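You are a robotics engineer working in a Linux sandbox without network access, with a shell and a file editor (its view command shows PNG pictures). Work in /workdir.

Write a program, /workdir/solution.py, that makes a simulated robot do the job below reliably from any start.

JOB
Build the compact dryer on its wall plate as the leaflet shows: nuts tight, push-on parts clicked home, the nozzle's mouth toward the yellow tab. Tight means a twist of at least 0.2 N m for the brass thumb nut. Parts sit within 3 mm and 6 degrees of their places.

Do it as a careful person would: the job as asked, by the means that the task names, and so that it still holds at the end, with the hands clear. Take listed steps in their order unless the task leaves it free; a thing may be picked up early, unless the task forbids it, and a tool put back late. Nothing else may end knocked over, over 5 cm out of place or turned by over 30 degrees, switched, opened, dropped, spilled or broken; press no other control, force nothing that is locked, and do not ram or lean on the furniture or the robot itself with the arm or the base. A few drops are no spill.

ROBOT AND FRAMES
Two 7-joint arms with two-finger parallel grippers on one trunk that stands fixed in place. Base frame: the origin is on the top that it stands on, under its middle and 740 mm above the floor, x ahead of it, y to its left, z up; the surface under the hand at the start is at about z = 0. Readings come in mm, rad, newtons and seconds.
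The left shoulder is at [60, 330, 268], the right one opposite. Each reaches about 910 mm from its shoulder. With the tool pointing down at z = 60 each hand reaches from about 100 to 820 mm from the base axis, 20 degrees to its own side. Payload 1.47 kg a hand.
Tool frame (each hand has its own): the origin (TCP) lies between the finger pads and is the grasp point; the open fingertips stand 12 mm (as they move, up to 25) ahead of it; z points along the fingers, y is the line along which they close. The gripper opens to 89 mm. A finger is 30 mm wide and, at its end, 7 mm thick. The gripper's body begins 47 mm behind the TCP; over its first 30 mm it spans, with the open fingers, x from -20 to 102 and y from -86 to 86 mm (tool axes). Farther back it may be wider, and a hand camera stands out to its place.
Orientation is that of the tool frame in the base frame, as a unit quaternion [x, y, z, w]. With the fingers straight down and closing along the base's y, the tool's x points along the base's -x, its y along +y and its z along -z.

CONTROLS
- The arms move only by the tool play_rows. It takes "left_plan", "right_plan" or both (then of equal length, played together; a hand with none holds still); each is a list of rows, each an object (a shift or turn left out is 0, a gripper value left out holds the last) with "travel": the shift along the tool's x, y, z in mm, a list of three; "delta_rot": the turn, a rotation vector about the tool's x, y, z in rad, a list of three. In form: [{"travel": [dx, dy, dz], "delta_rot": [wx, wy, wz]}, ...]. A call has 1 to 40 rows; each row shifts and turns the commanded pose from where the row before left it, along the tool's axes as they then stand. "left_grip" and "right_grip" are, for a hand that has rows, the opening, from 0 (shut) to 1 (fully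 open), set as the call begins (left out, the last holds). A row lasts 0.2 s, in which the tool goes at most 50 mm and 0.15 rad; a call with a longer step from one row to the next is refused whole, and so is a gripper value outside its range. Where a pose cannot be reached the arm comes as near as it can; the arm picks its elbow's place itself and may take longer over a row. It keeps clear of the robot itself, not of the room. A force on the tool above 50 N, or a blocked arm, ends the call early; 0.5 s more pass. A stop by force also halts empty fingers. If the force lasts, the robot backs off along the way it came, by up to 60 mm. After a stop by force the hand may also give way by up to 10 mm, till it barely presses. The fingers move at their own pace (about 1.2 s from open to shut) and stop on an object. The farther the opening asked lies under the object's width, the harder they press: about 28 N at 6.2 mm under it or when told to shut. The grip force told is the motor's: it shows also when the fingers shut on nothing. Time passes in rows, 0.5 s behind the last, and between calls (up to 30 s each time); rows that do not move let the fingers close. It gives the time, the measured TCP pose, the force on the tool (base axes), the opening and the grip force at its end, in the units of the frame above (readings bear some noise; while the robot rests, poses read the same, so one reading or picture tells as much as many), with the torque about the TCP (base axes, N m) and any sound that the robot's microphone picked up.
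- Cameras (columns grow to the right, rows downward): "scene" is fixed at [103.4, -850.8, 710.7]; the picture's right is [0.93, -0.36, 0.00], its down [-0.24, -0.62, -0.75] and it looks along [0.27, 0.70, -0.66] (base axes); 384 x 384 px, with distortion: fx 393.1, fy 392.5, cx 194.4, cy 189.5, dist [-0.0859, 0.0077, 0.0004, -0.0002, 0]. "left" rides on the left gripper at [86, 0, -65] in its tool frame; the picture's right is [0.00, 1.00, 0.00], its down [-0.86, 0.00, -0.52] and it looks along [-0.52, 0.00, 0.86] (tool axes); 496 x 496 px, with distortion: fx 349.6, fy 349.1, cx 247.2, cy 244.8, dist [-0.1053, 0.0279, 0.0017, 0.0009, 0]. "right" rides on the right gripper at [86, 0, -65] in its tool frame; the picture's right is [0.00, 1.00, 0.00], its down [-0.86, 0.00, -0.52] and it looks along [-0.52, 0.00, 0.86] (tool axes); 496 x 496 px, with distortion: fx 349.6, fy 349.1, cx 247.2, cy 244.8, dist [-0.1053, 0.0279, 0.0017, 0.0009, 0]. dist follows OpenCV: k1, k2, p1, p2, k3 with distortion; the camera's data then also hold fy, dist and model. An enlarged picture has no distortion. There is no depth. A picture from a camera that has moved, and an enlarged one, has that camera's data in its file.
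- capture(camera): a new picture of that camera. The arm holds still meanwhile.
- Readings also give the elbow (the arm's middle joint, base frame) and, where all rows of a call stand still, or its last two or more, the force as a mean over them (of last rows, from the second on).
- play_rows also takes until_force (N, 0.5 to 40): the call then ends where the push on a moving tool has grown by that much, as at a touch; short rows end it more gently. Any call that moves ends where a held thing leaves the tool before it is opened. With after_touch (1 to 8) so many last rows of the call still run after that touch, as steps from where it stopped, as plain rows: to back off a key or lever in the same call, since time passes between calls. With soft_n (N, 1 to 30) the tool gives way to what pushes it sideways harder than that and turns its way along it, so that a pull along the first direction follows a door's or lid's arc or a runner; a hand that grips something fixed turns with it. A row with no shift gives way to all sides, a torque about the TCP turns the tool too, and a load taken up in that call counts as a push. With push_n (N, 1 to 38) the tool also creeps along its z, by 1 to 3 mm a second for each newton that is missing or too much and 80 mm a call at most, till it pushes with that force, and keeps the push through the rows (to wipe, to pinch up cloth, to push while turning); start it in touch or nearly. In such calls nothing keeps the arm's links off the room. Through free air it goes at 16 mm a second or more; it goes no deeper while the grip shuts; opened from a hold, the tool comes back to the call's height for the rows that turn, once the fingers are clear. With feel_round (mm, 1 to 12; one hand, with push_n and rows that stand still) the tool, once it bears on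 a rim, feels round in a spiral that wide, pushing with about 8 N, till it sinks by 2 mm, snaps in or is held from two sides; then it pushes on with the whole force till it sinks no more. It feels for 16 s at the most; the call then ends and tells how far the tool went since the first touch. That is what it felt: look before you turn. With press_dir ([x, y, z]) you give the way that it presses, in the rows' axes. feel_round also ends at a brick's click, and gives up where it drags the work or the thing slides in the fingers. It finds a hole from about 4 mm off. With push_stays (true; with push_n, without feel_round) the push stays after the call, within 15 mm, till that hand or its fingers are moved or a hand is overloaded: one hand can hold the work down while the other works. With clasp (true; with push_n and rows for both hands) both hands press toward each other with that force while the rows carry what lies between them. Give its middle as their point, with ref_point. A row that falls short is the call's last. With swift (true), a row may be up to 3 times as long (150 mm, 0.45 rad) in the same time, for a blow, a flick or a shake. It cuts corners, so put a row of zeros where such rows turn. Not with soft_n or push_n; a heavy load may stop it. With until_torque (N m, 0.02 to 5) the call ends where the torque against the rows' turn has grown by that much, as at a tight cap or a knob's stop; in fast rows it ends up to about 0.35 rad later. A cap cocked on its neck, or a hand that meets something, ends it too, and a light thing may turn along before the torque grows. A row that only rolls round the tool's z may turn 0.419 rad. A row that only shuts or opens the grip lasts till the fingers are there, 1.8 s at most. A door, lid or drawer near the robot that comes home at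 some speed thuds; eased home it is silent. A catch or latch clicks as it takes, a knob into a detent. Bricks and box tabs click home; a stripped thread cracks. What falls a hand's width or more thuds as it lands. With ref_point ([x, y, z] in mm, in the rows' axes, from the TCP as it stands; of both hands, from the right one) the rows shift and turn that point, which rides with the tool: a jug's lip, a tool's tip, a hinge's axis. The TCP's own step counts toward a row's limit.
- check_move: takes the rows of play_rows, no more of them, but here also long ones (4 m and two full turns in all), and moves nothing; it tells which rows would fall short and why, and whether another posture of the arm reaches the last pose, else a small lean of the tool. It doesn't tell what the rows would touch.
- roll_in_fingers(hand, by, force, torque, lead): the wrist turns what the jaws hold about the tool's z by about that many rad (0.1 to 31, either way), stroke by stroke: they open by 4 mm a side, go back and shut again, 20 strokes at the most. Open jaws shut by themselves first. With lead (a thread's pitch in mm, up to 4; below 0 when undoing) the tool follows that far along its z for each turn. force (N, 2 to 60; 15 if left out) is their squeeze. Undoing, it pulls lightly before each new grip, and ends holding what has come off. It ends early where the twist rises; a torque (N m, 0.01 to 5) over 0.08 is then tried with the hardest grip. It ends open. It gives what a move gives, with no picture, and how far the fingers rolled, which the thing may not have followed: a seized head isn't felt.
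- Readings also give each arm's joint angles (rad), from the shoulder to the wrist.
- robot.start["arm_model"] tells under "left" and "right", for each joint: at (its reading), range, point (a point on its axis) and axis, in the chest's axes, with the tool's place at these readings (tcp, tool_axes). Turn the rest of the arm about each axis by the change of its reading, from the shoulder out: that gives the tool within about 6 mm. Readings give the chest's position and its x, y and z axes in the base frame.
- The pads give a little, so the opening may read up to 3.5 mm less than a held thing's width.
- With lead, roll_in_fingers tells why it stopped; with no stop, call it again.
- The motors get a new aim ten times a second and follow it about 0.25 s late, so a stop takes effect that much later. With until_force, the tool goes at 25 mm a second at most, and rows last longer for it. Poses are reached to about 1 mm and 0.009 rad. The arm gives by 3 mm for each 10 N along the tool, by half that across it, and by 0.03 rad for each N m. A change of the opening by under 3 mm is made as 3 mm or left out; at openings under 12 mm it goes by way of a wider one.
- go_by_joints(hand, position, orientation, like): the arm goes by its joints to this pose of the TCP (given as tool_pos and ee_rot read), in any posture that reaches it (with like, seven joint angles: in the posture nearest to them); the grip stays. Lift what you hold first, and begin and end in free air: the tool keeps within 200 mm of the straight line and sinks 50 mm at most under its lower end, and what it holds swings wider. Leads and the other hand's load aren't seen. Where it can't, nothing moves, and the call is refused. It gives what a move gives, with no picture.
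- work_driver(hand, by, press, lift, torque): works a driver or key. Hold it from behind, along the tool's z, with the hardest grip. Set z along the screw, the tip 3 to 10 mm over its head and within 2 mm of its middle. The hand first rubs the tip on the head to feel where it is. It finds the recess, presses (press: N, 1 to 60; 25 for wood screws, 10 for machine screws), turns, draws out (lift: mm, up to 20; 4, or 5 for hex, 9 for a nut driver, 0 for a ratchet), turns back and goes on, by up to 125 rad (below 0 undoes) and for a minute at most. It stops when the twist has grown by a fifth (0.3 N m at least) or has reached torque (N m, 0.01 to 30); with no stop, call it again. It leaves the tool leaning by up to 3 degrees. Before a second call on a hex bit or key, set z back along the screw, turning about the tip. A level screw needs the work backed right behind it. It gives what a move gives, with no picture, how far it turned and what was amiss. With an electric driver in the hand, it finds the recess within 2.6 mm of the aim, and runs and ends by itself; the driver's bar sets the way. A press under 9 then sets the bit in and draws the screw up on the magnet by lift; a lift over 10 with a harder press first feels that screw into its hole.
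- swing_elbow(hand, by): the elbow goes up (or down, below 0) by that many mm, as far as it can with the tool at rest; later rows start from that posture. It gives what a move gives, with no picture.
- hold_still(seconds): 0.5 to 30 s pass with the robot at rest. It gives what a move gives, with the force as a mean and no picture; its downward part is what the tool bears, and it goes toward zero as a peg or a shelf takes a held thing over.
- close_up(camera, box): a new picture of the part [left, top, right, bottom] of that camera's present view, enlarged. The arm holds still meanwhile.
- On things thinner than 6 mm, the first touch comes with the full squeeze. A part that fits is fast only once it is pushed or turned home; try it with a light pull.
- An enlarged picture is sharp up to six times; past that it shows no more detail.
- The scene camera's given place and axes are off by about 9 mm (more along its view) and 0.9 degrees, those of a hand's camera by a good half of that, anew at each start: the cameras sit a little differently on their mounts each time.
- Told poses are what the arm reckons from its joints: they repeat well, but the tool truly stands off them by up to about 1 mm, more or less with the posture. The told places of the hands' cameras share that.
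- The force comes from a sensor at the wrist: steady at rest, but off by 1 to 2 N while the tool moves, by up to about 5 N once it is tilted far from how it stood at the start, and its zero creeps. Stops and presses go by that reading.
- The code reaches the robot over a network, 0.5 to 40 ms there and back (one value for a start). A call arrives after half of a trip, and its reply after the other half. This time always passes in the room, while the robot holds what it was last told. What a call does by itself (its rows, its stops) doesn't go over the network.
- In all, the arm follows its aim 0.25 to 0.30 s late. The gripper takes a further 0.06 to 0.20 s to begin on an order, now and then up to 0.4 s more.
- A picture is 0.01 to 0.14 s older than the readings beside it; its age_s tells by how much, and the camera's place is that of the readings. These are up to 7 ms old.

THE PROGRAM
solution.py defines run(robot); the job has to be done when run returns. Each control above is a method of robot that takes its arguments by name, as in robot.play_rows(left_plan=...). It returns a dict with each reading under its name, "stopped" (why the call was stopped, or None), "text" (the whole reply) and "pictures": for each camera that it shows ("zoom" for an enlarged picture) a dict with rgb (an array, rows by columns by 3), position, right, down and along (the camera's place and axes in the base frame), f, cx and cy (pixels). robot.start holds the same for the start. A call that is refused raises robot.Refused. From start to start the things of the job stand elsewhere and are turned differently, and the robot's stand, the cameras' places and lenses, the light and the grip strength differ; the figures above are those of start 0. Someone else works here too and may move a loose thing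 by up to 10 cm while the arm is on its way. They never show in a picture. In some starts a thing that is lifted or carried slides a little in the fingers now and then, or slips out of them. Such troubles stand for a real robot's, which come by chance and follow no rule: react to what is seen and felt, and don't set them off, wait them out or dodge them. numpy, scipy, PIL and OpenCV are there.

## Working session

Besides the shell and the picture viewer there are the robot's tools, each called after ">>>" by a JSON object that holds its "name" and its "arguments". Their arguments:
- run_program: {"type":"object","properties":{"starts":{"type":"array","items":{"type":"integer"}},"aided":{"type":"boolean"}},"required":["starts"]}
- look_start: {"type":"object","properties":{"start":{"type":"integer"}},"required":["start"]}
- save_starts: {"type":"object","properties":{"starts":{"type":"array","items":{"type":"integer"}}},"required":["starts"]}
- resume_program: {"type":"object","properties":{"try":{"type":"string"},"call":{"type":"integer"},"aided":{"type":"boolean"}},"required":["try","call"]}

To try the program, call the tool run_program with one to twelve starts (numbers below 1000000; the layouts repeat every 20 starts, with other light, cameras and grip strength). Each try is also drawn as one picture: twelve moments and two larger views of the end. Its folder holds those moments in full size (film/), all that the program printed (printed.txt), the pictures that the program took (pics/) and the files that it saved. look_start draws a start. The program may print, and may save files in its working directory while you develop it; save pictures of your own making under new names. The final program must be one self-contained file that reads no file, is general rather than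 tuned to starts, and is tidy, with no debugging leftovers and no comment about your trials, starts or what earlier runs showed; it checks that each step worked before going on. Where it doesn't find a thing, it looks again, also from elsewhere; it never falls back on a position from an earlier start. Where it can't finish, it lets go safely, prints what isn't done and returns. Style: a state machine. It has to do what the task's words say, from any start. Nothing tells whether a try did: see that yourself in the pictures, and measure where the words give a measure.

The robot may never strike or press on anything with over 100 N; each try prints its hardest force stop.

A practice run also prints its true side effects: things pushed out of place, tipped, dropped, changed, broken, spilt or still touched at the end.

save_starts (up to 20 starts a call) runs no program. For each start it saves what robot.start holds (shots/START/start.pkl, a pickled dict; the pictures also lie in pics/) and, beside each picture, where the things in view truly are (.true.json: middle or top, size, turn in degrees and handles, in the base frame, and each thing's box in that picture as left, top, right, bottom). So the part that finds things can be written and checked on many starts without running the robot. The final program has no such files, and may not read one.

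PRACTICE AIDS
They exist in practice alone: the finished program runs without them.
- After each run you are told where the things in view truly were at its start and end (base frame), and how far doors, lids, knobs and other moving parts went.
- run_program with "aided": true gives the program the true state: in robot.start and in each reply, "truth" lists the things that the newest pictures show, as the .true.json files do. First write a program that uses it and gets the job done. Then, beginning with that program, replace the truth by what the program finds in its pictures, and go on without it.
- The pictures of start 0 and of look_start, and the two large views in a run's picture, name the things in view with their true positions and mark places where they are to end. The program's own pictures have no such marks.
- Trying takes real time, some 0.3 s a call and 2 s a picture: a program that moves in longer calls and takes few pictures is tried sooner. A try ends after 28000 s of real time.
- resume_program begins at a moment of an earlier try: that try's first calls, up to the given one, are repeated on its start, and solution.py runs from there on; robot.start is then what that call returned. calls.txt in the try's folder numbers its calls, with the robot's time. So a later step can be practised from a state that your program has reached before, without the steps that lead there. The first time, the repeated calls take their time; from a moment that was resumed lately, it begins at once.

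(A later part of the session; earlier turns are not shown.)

View /workdir/pics/scenes.png

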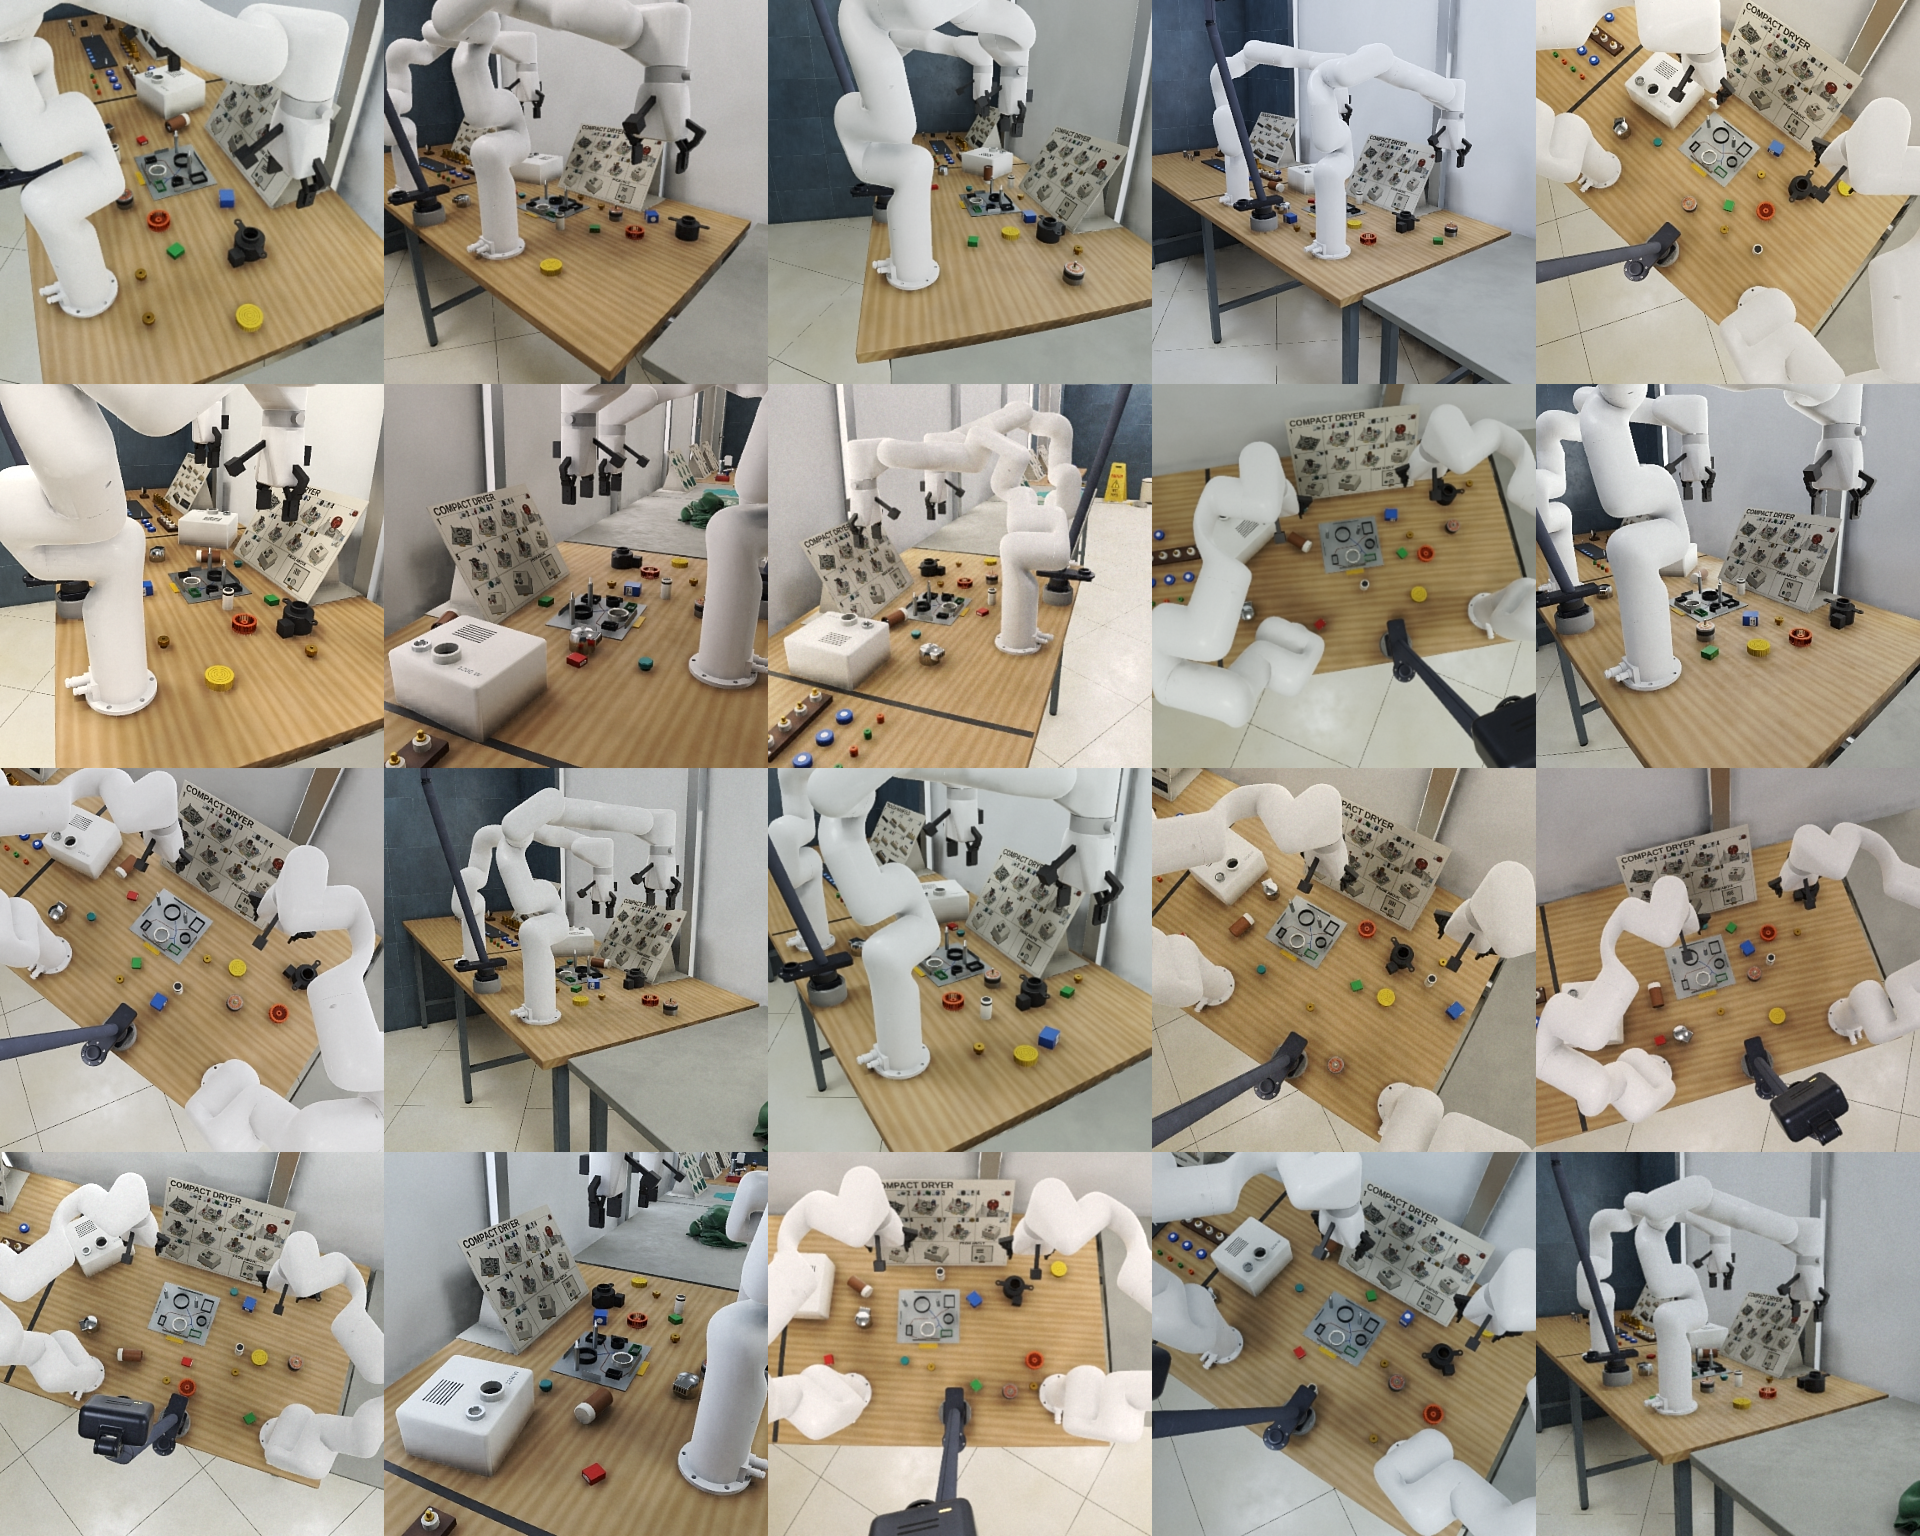

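```bash
cd /workdir; mkdir -p dev; cat > dev/base0.py <<'E'
import numpy as np, cv2, pickle, os, time
from scipy.spatial.transform import Rotation as Rot
def pose(r,h): return np.array(r[h+'_tool_pos'],float), Rot.from_quat(r[h+'_ee_rot']).as_matrix()
DOWN=np.diag([-1.,1,-1])
def Rz(a): return Rot.from_euler('z',a,degrees=True).as_matrix()
def Ry(a): return Rot.from_euler('y',a,degrees=True).as_matrix()
def Rx(a): return Rot.from_euler('x',a,degrees=True).as_matrix()
def rows_to(p,R,p1,R1,step=40,astep=0.14):
    rv=Rot.from_matrix(R.T@R1).as_rotvec(); d=np.array(p1,float)-p
    n=max(1,int(np.ceil(max(np.linalg.norm(d)/step,np.linalg.norm(rv)/astep))))
    rows=[]
    for i in range(n):
        Ri=R@Rot.from_rotvec(rv*i/n).as_matrix()
        rows.append({'travel':(Ri.T@d/n).tolist(),'delta_rot':(rv/n).tolist()})
    return rows
class B:
    def __init__(s,robot): s.robot=robot; s.r=robot.start; s.n=0
    def move(s,h,p,R=None,grip=None,step=40,**kw):
        p0,R0=pose(s.r,h)
        if R is None: R=R0
        rows=rows_to(p0,R0,p,R,step)
        while rows:
            a={h+'_plan':rows[:40]}; rows=rows[40:]
            if grip is not None: a[h+'_grip']=grip
            s.r=s.robot.play_rows(**a,**kw)
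        p2,R2=pose(s.r,h)
        print('move',h,np.round(p,1),'err',np.round(p2-p,1),np.round(Rot.from_matrix(R2@R.T).as_rotvec(),3),s.r['stopped'],list(s.r['pictures']))
        return s.r
    def snap(s,h,name,box=None):
        r=s.robot.capture(camera=h) if box is None else s.robot.close_up(camera=h,box=box)
        pic=r['pictures'][h if box is None else 'zoom']
        pickle.dump({'pic':pic,'r':{k:v for k,v in r.items() if k!='pictures'}},open(name+'.pkl','wb'))
        cv2.imwrite(name+'.png',pic['rgb'][:,:,::-1])
        return pic
E
cat dev/base0.py > solution.py; cat >> solution.py <<'E'
def run(robot):
    b=B(robot)
    print(os.getcwd(), os.listdir('.'), [a for a in dir(robot) if not a.startswith('_')])
    print(os.cpu_count())
    R=Ry(-15)@DOWN
    b.move('left',[420,-41,330],R)
    print(b.r['text'])
    p=b.snap('left','leaf')
    print({k:v for k,v in p.items() if k!='rgb'})
    import itertools
    def proj(P):
        d=np.array(P)-p['position']; z=d@p['along']
        return np.array([p['cx']+p['f']*(d@p['right'])/z,p['cy']+p['f']*(d@p['down'])/z])
    for i,(y,t) in enumerate(itertools.product([-200,-95,10,115],[0.15,0.45,0.75])):
        c=proj([537+t*160,y,t*265]); w=62
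        p2=b.snap('left',f'z{i}',[int(max(0,c[0]-w)),int(max(0,c[1]-w)),int(min(495,c[0]+w)),int(min(495,c[1]+w))])
    print({k:(v if k!='rgb' else v.shape) for k,v in p2.items()})
    print(b.r['text'])
E
```

```text
(no output)
```

>>> {"name": "run_program", "arguments": {"starts": [0], "aided": true}}

```text
start 0: the program ran to its end; ended at 3 s after 14 calls; force stops 0; side effects: none; picture: runs/003_start0/film.png
truly, at the start (base frame, mm): white capacitor middle [221.0, 101.0, 26.0], turned 28.0 degrees; fan motor middle [200.0, -96.0, 27.0], turned -135.0 degrees; black fan housing middle [416.0, -354.0, 30.0], turned -86.0 degrees; blue timer middle [449.0, -188.0, 14.0], turned -110.0 degrees; green terminal block middle [269.0, -299.0, 8.0], turned -158.0 degrees; red fuse carrier middle [319.0, 163.0, 7.0], turned 101.0 degrees; orange fan middle [261.0, -195.0, 11.0], turned 77.0 degrees; brass thumb nut middle [160.0, -446.0, 10.0], turned -14.0 degrees; brass thumb nut middle [175.0, -337.0, 10.0], turned -63.0 degrees; yellow air filter middle [346.0, -515.0, 9.0], turned 54.0 degrees; brown heater middle [451.0, 200.0, 20.0], turned 18.0 degrees; white dryer cover middle [487.0, 377.0, 56.0], turned -75.0 degrees; air nozzle middle [214.0, 234.0, 21.0], turned 109.0 degrees; dryer wall plate middle [357.0, -10.0, 41.0], turned -90.0 degrees; dryer leaflet middle [633.0, -41.0, 133.0], turned -88.0 degrees
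truly, at the end (base frame, mm): white capacitor middle [221.0, 101.0, 26.0], turned 28.0 degrees; fan motor middle [200.0, -96.0, 27.0], turned -135.0 degrees; black fan housing middle [416.0, -354.0, 30.0], turned -86.0 degrees; blue timer middle [449.0, -188.0, 14.0], turned -110.0 degrees; green terminal block middle [269.0, -299.0, 8.0], turned -158.0 degrees; red fuse carrier middle [319.0, 163.0, 7.0], turned 101.0 degrees; orange fan middle [261.0, -195.0, 11.0], turned 77.0 degrees; brass thumb nut middle [160.0, -446.0, 10.0], turned -14.0 degrees; brass thumb nut middle [175.0, -337.0, 10.0], turned -63.0 degrees; yellow air filter middle [346.0, -515.0, 9.0], turned 54.0 degrees; brown heater middle [451.0, 200.0, 20.0], turned 18.0 degrees; white dryer cover middle [487.0, 377.0, 56.0], turned -75.0 degrees; air nozzle middle [214.0, 234.0, 21.0], turned 109.0 degrees; dryer leaflet middle [633.0, -41.0, 133.0], turned -88.0 degrees; dryer wall plate middle [357.0, -10.0, 41.0], turned -90.0 degrees
/workdir/runs/003_start0 ['.link', 'solution.py', 'printed.txt', 'pics'] ['Refused', 'start']
2
move left [420 -41 330] err [0.4 0.9 0.3] [ 0.    -0.001  0.   ] None []
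time_s: 2.0
left_tool_pos: [420.4, -40.1, 330.3]
left_ee_rot: [0.0, 0.991, 0.0, 0.131]
left_wrist_force: [0.3, -0.1, -0.8]
left_torque: [0.02, 0.02, 0.0]
left_gripper_width: 88.7
left_grip_force: 0.0
left_joint angles: [0.859, -0.016, 0.023, 1.824, -0.218, 1.173, -2.19]
left_elbow: [90.0, 293.1, 562.1]
right_tool_pos: [439.0, -437.9, 269.2]
right_ee_rot: [-0.001, 1.0, 0.0, 0.0]
right_wrist_force: [-0.1, 0.1, 0.1]
right_torque: [-0.02, -0.02, 0.0]
right_gripper_width: 88.7
right_grip_force: 0.0
right_joint angles: [-1.203, -0.419, 0.796, 2.199, 0.309, 1.258, 2.592]
right_elbow: [64.1, -237.0, 551.0]
left joints allow a turn about the tool's z of: [0.873, -5.236]
chest position: [0.0, 0.1, 268.0]
chest axes: [[1.0, 0.0, 0.0], [0.0, 1.0, 0.0], [0.0, 0.0, 1.0]]
{'position': array([320.2, -40.9, 369.9]), 'right': array([4.e-04, 1.e+00, 5.e-04]), 'down': array([ 6.908e-01, -7.000e-04,  7.230e-01]), 'along': array([ 7.230e-01,  1.000e-04, -6.908e-01]), 'f': 349.6, 'cx': 247.2, 'cy': 244.8, 'fy': 349.1, 'dist': array([-0.1053,  0.0279,  0.0017,  0.0009,  0.    ]), 'model': 'radial', 'age_s': 0.119}
{'position': array([320.1, -40.9, 369.9]), 'right': array([6.e-04, 1.e+00, 7.e-04]), 'down': array([ 0.691 , -0.001 ,  0.7228]), 'along': array([ 0.7228,  0.    , -0.691 ]), 'f': 1280.3, 'cx': -323.7, 'cy': -151.5, 'age_s': 0.132, 'rgb': (496, 496, 3)}
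time_s: 2.0
left_tool_pos: [420.4, -40.1, 330.3]
left_ee_rot: [0.0, 0.991, 0.0, 0.131]
left_wrist_force: [0.3, -0.1, -0.8]
left_torque: [0.02, 0.02, 0.0]
left_gripper_width: 88.7
left_grip_force: 0.0
left_joint angles: [0.859, -0.016, 0.023, 1.824, -0.218, 1.173, -2.19]
left_elbow: [90.0, 293.1, 562.1]
right_tool_pos: [439.0, -437.9, 269.2]
right_ee_rot: [-0.001, 1.0, 0.0, 0.0]
right_wrist_force: [-0.1, 0.1, 0.1]
right_torque: [-0.02, -0.02, 0.0]
right_gripper_width: 88.7
right_grip_force: 0.0
right_joint angles: [-1.203, -0.419, 0.796, 2.199, 0.309, 1.258, 2.592]
right_elbow: [64.1, -237.0, 551.0]
left joints allow a turn about the tool's z of: [0.873, -5.236]
chest position: [0.0, 0.1, 268.0]
chest axes: [[1.0, 0.0, 0.0], [0.0, 1.0, 0.0], [0.0, 0.0, 1.0]]
```

```bash
cd /workdir/runs/003_start0; ls . pics; cat calls.txt; python3 - <<'E'
import cv2, numpy as np, pickle
# mosaic of the zooms on the leaflet plane
ps=[pickle.load(open(f'z{i}.pkl','rb'))['pic'] for i in range(12)]
S=5.0
yaw=np.radians(2)
ex=np.array([np.sin(yaw),-np.cos(yaw),0]); back=np.array([np.cos(yaw),np.sin(yaw),0])
up=back*np.cos(np.radians(60))+np.array([0,0,1])*np.sin(np.radians(60))
o=np.array([633,-41,0])-back*96
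U,V=np.meshgrid(np.arange(-220,220,1/S),np.arange(315,-5,-1/S))
P=o+U[...,None]*ex+V[...,None]*up
acc=np.zeros(U.shape+(3,));W=np.zeros(U.shape)
for p in ps:
    d=P-p['position'];z=d@p['along'];u=p['cx']+p['f']*(d@p['right'])/z;v=p['cy']+p['f']*(d@p['down'])/z
    h,w=p['rgb'].shape[:2]
    wt=np.clip(np.minimum(np.minimum(u,w-1-u),np.minimum(v,h-1-v)),0,None)**2
    acc+=cv2.remap(p['rgb'],u.astype('f'),v.astype('f'),cv2.INTER_CUBIC)*wt[...,None];W+=wt
im=(acc/np.maximum(W,1e-9)[...,None]).astype('uint8')
cv2.imwrite('/workdir/pics/leaflet.png',im[:,:,::-1])
E
```

```text
.:
calls.txt
film
film.png
leaf.pkl
leaf.png
pics
printed.txt
solution.py
z0.pkl
z0.png
z1.pkl
z1.png
z10.pkl
z10.png
z11.pkl
z11.png
z2.pkl
z2.png
z3.pkl
z3.png
z4.pkl
z4.png
z5.pkl
z5.png
z6.pkl
z6.png
z7.pkl
z7.png
z8.pkl
z8.png
z9.pkl
z9.png

pics:
000_left.json
000_left.png
000_right.json
000_right.png
000_scene.json
000_scene.png
002_left.json
002_left.png
003_zoom.json
003_zoom.png
004_zoom.json
004_zoom.png
005_zoom.json
005_zoom.png
006_zoom.json
006_zoom.png
007_zoom.json
007_zoom.png
008_zoom.json
008_zoom.png
009_zoom.json
009_zoom.png
010_zoom.json
010_zoom.png
011_zoom.json
011_zoom.png
012_zoom.json
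012_zoom.png
013_zoom.json
013_zoom.png
014_zoom.json
014_zoom.png
1 2.0 s play_rows
2 2.0 s capture
3 2.1 s close_up
4 2.1 s close_up
5 2.2 s close_up
6 2.2 s close_up
7 2.3 s close_up
8 2.4 s close_up
9 2.4 s close_up
10 2.5 s close_up
11 2.5 s close_up
12 2.6 s close_up
13 2.6 s close_up
14 2.7 s close_up
```

View /workdir/pics/leaflet.png

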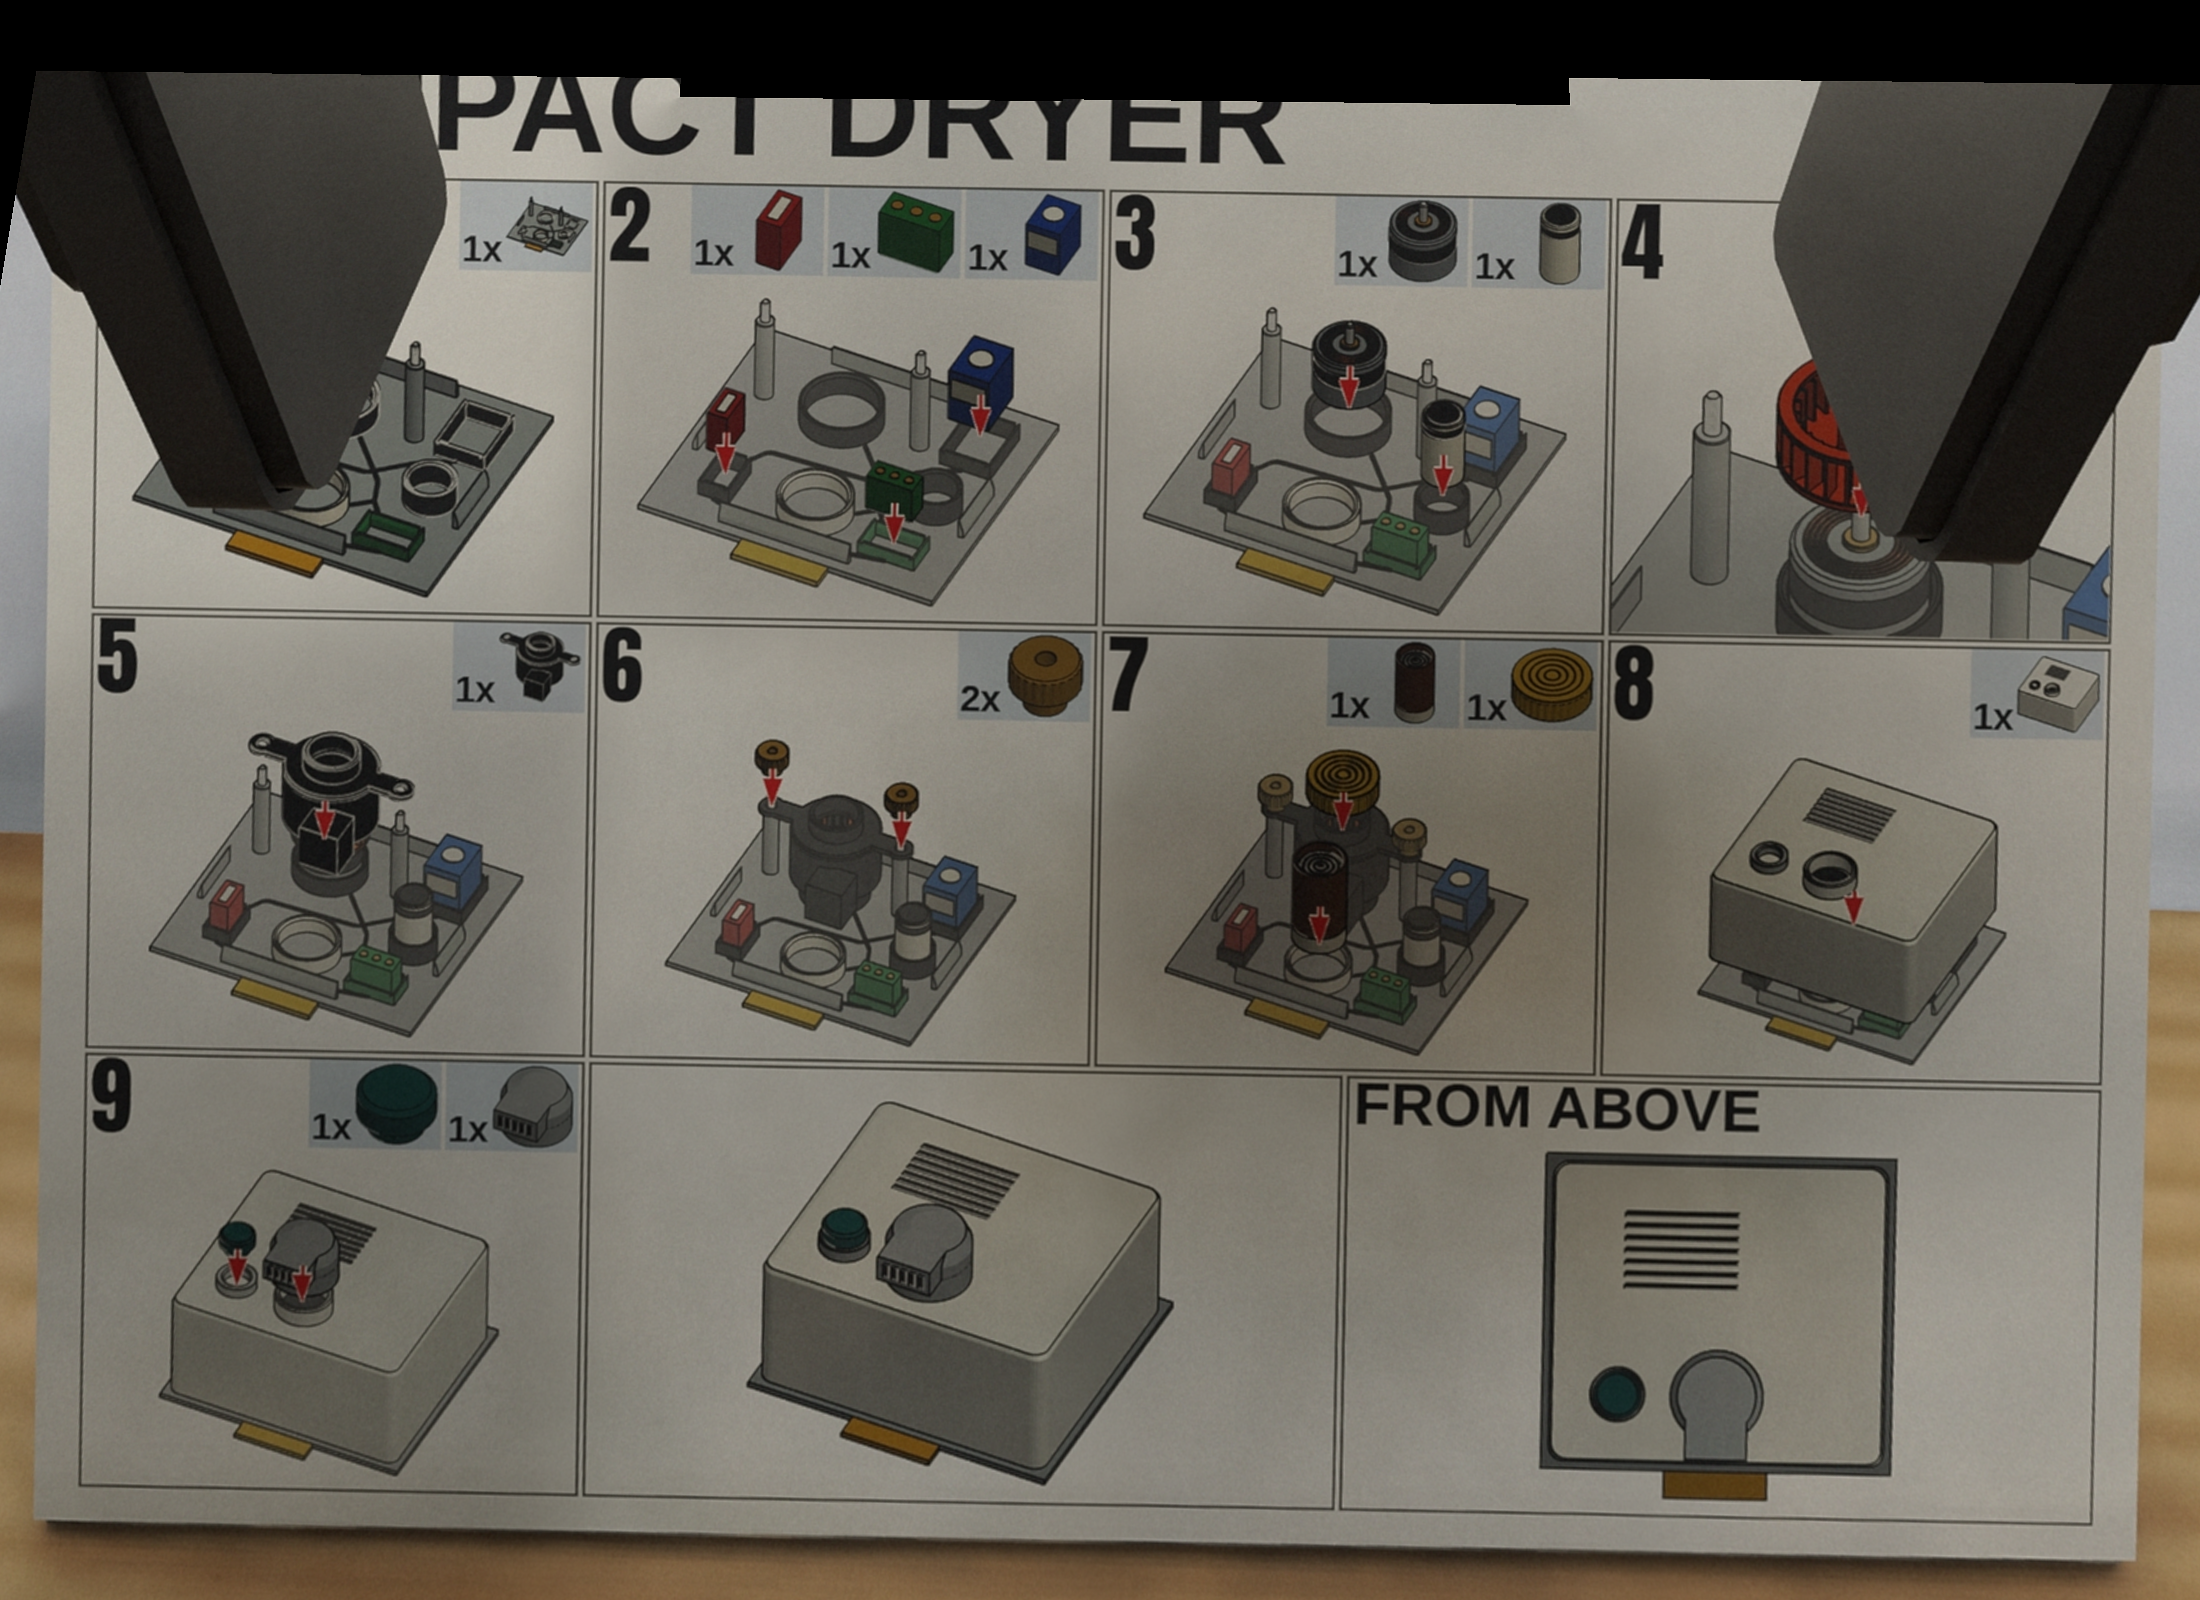

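```bash
cd /workdir; cat >> dev/base0.py <<'E'
CAMP=np.array([86.,0,-65])
def look_pose(target,dist,elev,azim):
    # camera looks at target; azim = heading of the view (deg), elev = deg below the horizon
    R=Rz(azim)@Ry(-(58.8-elev))@DOWN
    along=R@np.array([-0.518,0,0.855])
    c=np.array(target,float)-along*dist
    return c-R@CAMP,R
def zoom_at(b,h,name,target,rad):
    p,R=pose(b.r,h); c=p+R@CAMP
    d=R.T@(np.array(target)-c); z=d@[-0.518,0,0.855]
    u=247+349.6*d[1]/z; v=245+349.6*(d@[-0.855,0,-0.518])/z; w=max(42,349.6*rad/z)
    return b.snap(h,name,[int(max(0,u-w)),int(max(0,v-w)),int(min(495,u+w)),int(min(495,v+w))])
E
cat dev/base0.py > solution.py; cat >> solution.py <<'E'
def run(robot):
    b=B(robot)
    T=[357,-10,0]
    for i,(el,az) in enumerate([(90,0),(60,0),(55,-50),(55,-100),(50,-140),(70,30)]):
        p,R=look_pose(T,300,el,az)
        b.move('left',p,R)
        b.snap('left',f'plate{i}')
        zoom_at(b,'left',f'plate{i}z',T,125)
        for j,(dx,dy) in enumerate([(-50,-50),(-50,50),(50,-50),(50,50)]):
            zoom_at(b,'left',f'plate{i}q{j}',np.add(T,[dx,dy,10]),62)
    print(b.r['text'])
E
```

```text
(no output)
```

>>> {"name": "run_program", "arguments": {"starts": [0]}}

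```text
start 0: the program ran to its end; ended at 13 s after 42 calls; force stops 0; side effects: none; picture: runs/004_start0/film.png
truly, at the start (base frame, mm): white capacitor middle [221.0, 101.0, 26.0], turned 28.0 degrees; fan motor middle [200.0, -96.0, 27.0], turned -135.0 degrees; black fan housing middle [416.0, -354.0, 30.0], turned -86.0 degrees; blue timer middle [449.0, -188.0, 14.0], turned -110.0 degrees; green terminal block middle [269.0, -299.0, 8.0], turned -158.0 degrees; red fuse carrier middle [319.0, 163.0, 7.0], turned 101.0 degrees; orange fan middle [261.0, -195.0, 11.0], turned 77.0 degrees; brass thumb nut middle [160.0, -446.0, 10.0], turned -14.0 degrees; brass thumb nut middle [175.0, -337.0, 10.0], turned -63.0 degrees; yellow air filter middle [346.0, -515.0, 9.0], turned 54.0 degrees; brown heater middle [451.0, 200.0, 20.0], turned 18.0 degrees; white dryer cover middle [487.0, 377.0, 56.0], turned -75.0 degrees; air nozzle middle [214.0, 234.0, 21.0], turned 109.0 degrees; dryer wall plate middle [357.0, -10.0, 41.0], turned -90.0 degrees; dryer leaflet middle [633.0, -41.0, 133.0], turned -88.0 degrees
truly, at the end (base frame, mm): white capacitor middle [221.0, 101.0, 26.0], turned 28.0 degrees; fan motor middle [200.0, -96.0, 27.0], turned -135.0 degrees; black fan housing middle [416.0, -354.0, 30.0], turned -86.0 degrees; blue timer middle [449.0, -188.0, 14.0], turned -110.0 degrees; green terminal block middle [269.0, -299.0, 8.0], turned -158.0 degrees; red fuse carrier middle [319.0, 163.0, 7.0], turned 101.0 degrees; orange fan middle [261.0, -195.0, 11.0], turned 77.0 degrees; brass thumb nut middle [160.0, -446.0, 10.0], turned -14.0 degrees; brass thumb nut middle [175.0, -337.0, 10.0], turned -63.0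 degrees; yellow air filter middle [346.0, -515.0, 9.0], turned 54.0 degrees; brown heater middle [451.0, 200.0, 20.0], turned 18.0 degrees; white dryer cover middle [487.0, 377.0, 56.0], turned -75.0 degrees; air nozzle middle [214.0, 234.0, 21.0], turned 109.0 degrees; dryer wall plate middle [357.0, -10.0, 41.0], turned -90.0 degrees; dryer leaflet middle [633.0, -41.0, 133.0], turned -88.0 degrees
move left [396.8 -10.  199.8] err [ 0.3 -0.2  0.2] [-0.004  0.    -0.005] None []
move left [291.6 -10.  192.9] err [ 0.1 -0.4 -0.5] [0.004 0.001 0.008] None []
move left [304.3  52.8 186.5] err [-0.2 -0.1  0.4] [ 0.    -0.004 -0.003] None []
move left [371.2  70.7 186.5] err [-9.  -2.8 -1.1] [-0.004  0.004  0.106] None []
move left [432.   52.9 178.6] err [-68.6  15.5   7.7] [ 0.077 -0.035  0.805] None []
move left [330.3 -25.4 201.3] err [ 0.5  0.5 -0.2] [0.003 0.    0.003] None []
time_s: 13.1
left_tool_pos: [330.8, -24.9, 201.1]
left_ee_rot: [-0.259, 0.961, -0.024, -0.094]
left_wrist_force: [-0.5, 0.2, 0.3]
left_torque: [-0.04, -0.08, 0.01]
left_gripper_width: 88.7
left_grip_force: 0.2
left_joint angles: [2.742, -1.499, -1.176, 2.033, -1.159, 1.772, -0.885]
left_elbow: [347.1, 399.0, 309.0]
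right_tool_pos: [438.7, -438.1, 268.9]
right_ee_rot: [-0.001, 1.0, 0.0, 0.0]
right_wrist_force: [-0.3, -0.3, 0.0]
right_torque: [0.05, -0.05, 0.01]
right_gripper_width: 88.7
right_grip_force: 0.1
right_joint angles: [-1.201, -0.419, 0.796, 2.199, 0.309, 1.258, 2.592]
right_elbow: [64.1, -237.0, 550.8]
left joints allow a turn about the tool's z of: [2.269, -5.585]
chest position: [0.0, 0.1, 268.0]
chest axes: [[1.0, 0.0, 0.0], [0.0, 1.0, 0.0], [0.0, 0.0, 1.0]]
```

```bash
cd /workdir/runs/004_start0; python3 - <<'E'
import cv2, numpy as np
ims=[cv2.imread(f'plate{i}z.png') for i in range(6)]
ims=[cv2.resize(i,(600,600),interpolation=cv2.INTER_CUBIC) for i in ims]
cv2.imwrite('/workdir/pics/a.png',np.vstack([np.hstack(ims[:3]),np.hstack(ims[3:])]))
E
```

```text
(no output)
```

View /workdir/pics/a.png

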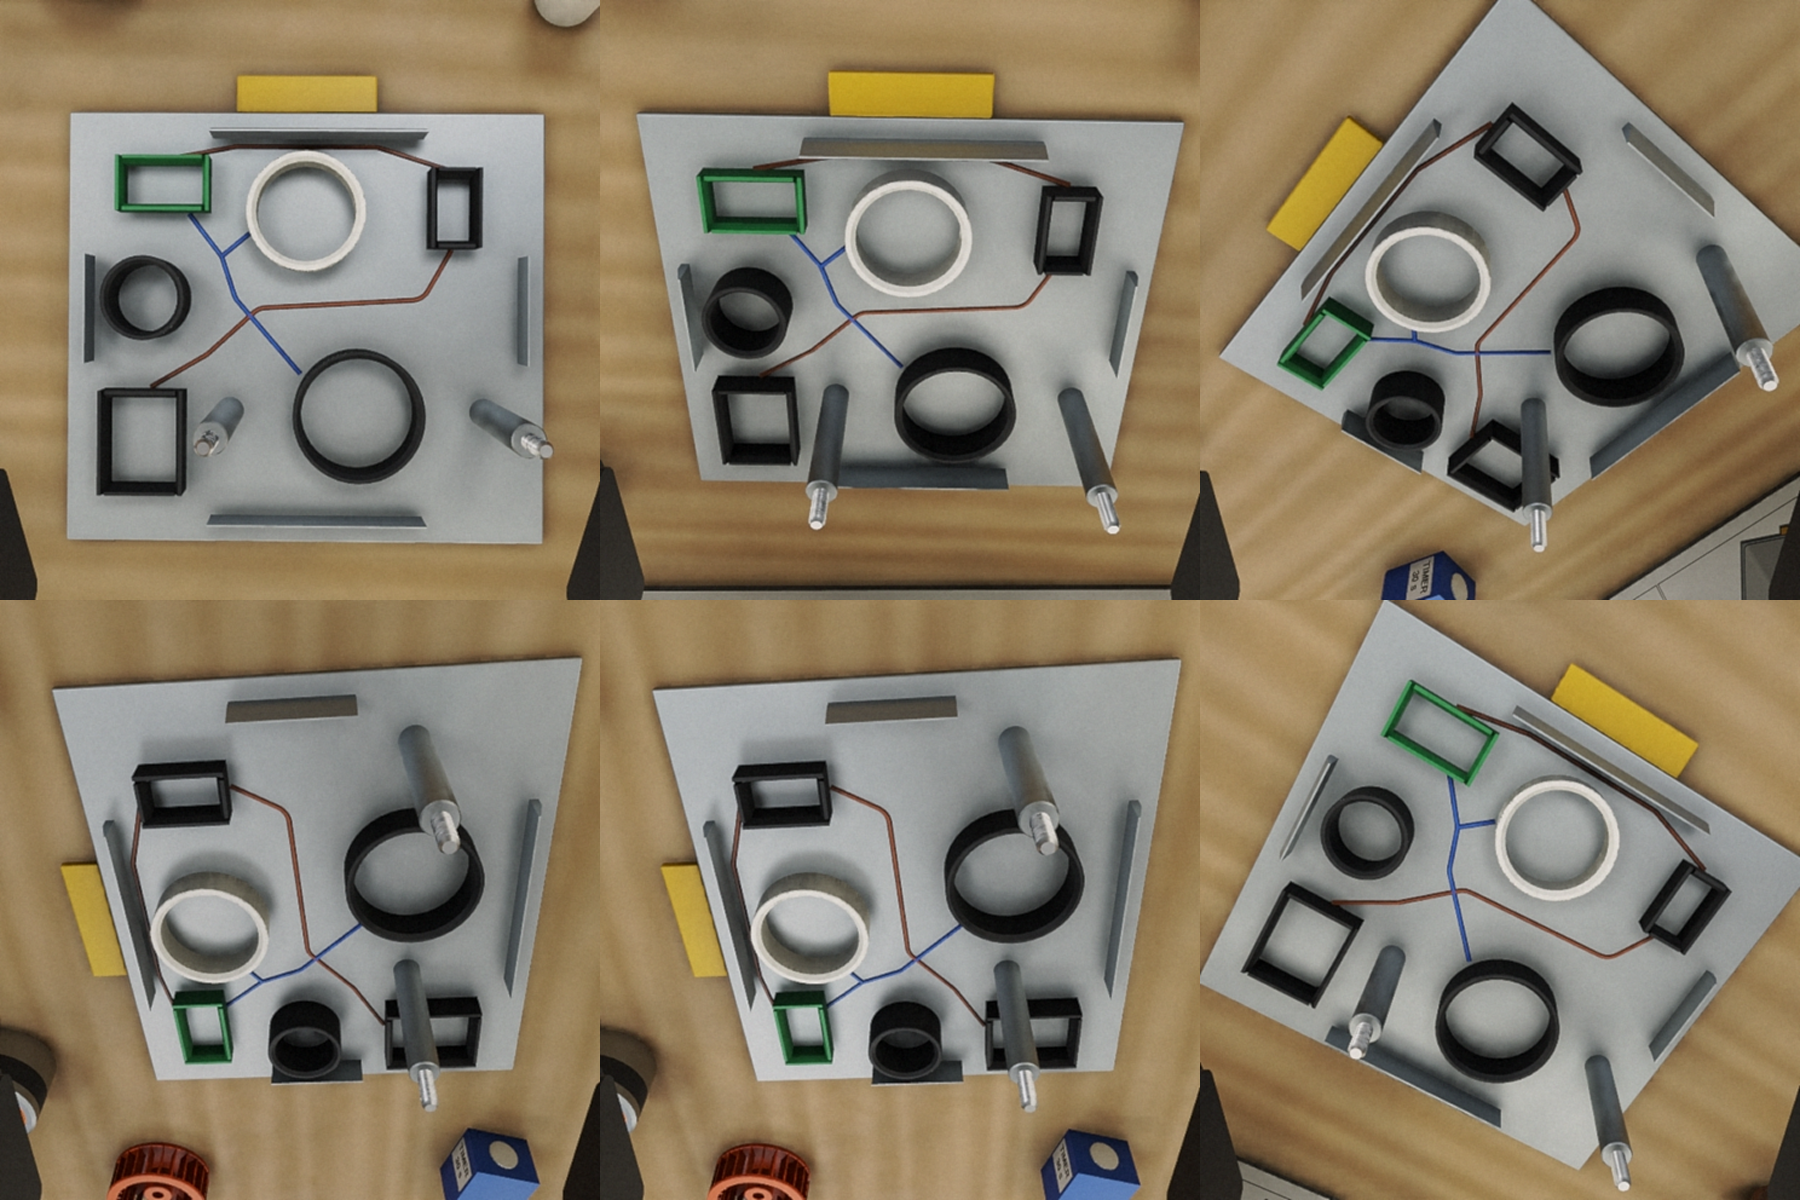

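```bash
cd /workdir; cat >> dev/base0.py <<'E'
def rodr(a,t):
    K=np.array([[0,-a[2],a[1]],[a[2],0,-a[0]],[-a[1],a[0],0]])
    return np.eye(3)+np.sin(t)*K+(1-np.cos(t))*K@K
class Kin:
    def __init__(s,start,h):
        m=start['arm_model'][h]; s.at=np.array(m['at']); s.range=np.array(m['range'])
        c=np.array(start['chest position']); s.pt=np.array(m['point'])+c
        s.ax=np.array(m['axis']); s.ax/=np.linalg.norm(s.ax,axis=1)[:,None]
        s.tcp=np.array(m['tcp'])+c; s.R=np.array(m['tool_axes']).T
    def fk(s,q):
        R=np.eye(3);t=np.zeros(3);pts=[];axs=[]
        for i in range(7):
            pts.append(R@s.pt[i]+t);axs.append(R@s.ax[i])
            Q=rodr(s.ax[i],q[i]-s.at[i]); t=t+R@(s.pt[i]-Q@s.pt[i]); R=R@Q
        return R@s.tcp+t,R@s.R,np.array(pts),np.array(axs)
    def ik(s,p,R,q,rest=None,it=60):
        q=np.array(q,float)
        for k in range(it):
            p0,R0,pts,axs=s.fk(q)
            e=np.r_[(p-p0)/300,Rot.from_matrix(R@R0.T).as_rotvec()]
            J=np.vstack([np.cross(axs,p0-pts).T/300,axs.T])
            Ji=J.T@np.linalg.inv(J@J.T+1e-4*np.eye(6))
            dq=Ji@e
            if rest is not None and k<it-8:
                g=np.zeros(7); g[2]=-q[2]*0.5
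                dq+=(np.eye(7)-Ji@J)@g
            dq*=min(1,0.3/max(1e-9,abs(dq).max())); q=q+dq
        return q,np.linalg.norm(e)
def natural(k,h,p,R):
    sg=-1 if h=='left' else 1
    b=np.arctan2(p[1]-k.pt[0][1],p[0]-k.pt[0][0])
    q,e=k.ik(np.array(p,float),R,[sg*b,-0.2,0,1.8,0,1.3,0],rest=True)
    q[6]=(q[6]+np.pi)%(2*np.pi)-np.pi
    return q,e
E
python3 - <<'E'
import sys; sys.path.insert(0,'dev')
from base0 import *
s=pickle.load(open('shots/0/start.pkl','rb'))
k=Kin(s,'left')
for i in range(6):
    r=pickle.load(open(f'runs/004_start0/plate{i}.pkl','rb'))['r']
    p,R=pose(r,'left'); p1,R1,_,_=k.fk(r['left_joint angles']); print(np.round(p1-p,1),np.round(Rot.from_matrix(R1@R.T).as_rotvec(),3),r['left_joint angles'],np.round(natural(k,'left',p,R)[0],2))
print({k:v for k,v in r.items() if k!='text'})
for i in range(0,20,2):
    s=pickle.load(open(f'shots/{i}/start.pkl','rb'))
    for h in ('left','right'):
        k=Kin(s,h); p,R,pts,axs=k.fk(np.zeros(7)); print(h,np.round(p,1),np.round(R.ravel(),2),np.round(pts[[2,3,4,6]].ravel()),np.round(axs.sum(1)))
E
```

```text
Traceback (most recent call last):
  File "<stdin>", line 7, in <module>
  File "/workdir/dev/base0.py", line 3, in pose
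    def pose(r,h): return np.array(r[h+'_tool_pos'],float), Rot.from_quat(r[h+'_ee_rot']).as_matrix()
                                   ~^^^^^^^^^^^^^^^
KeyError: 'left_tool_pos'
```

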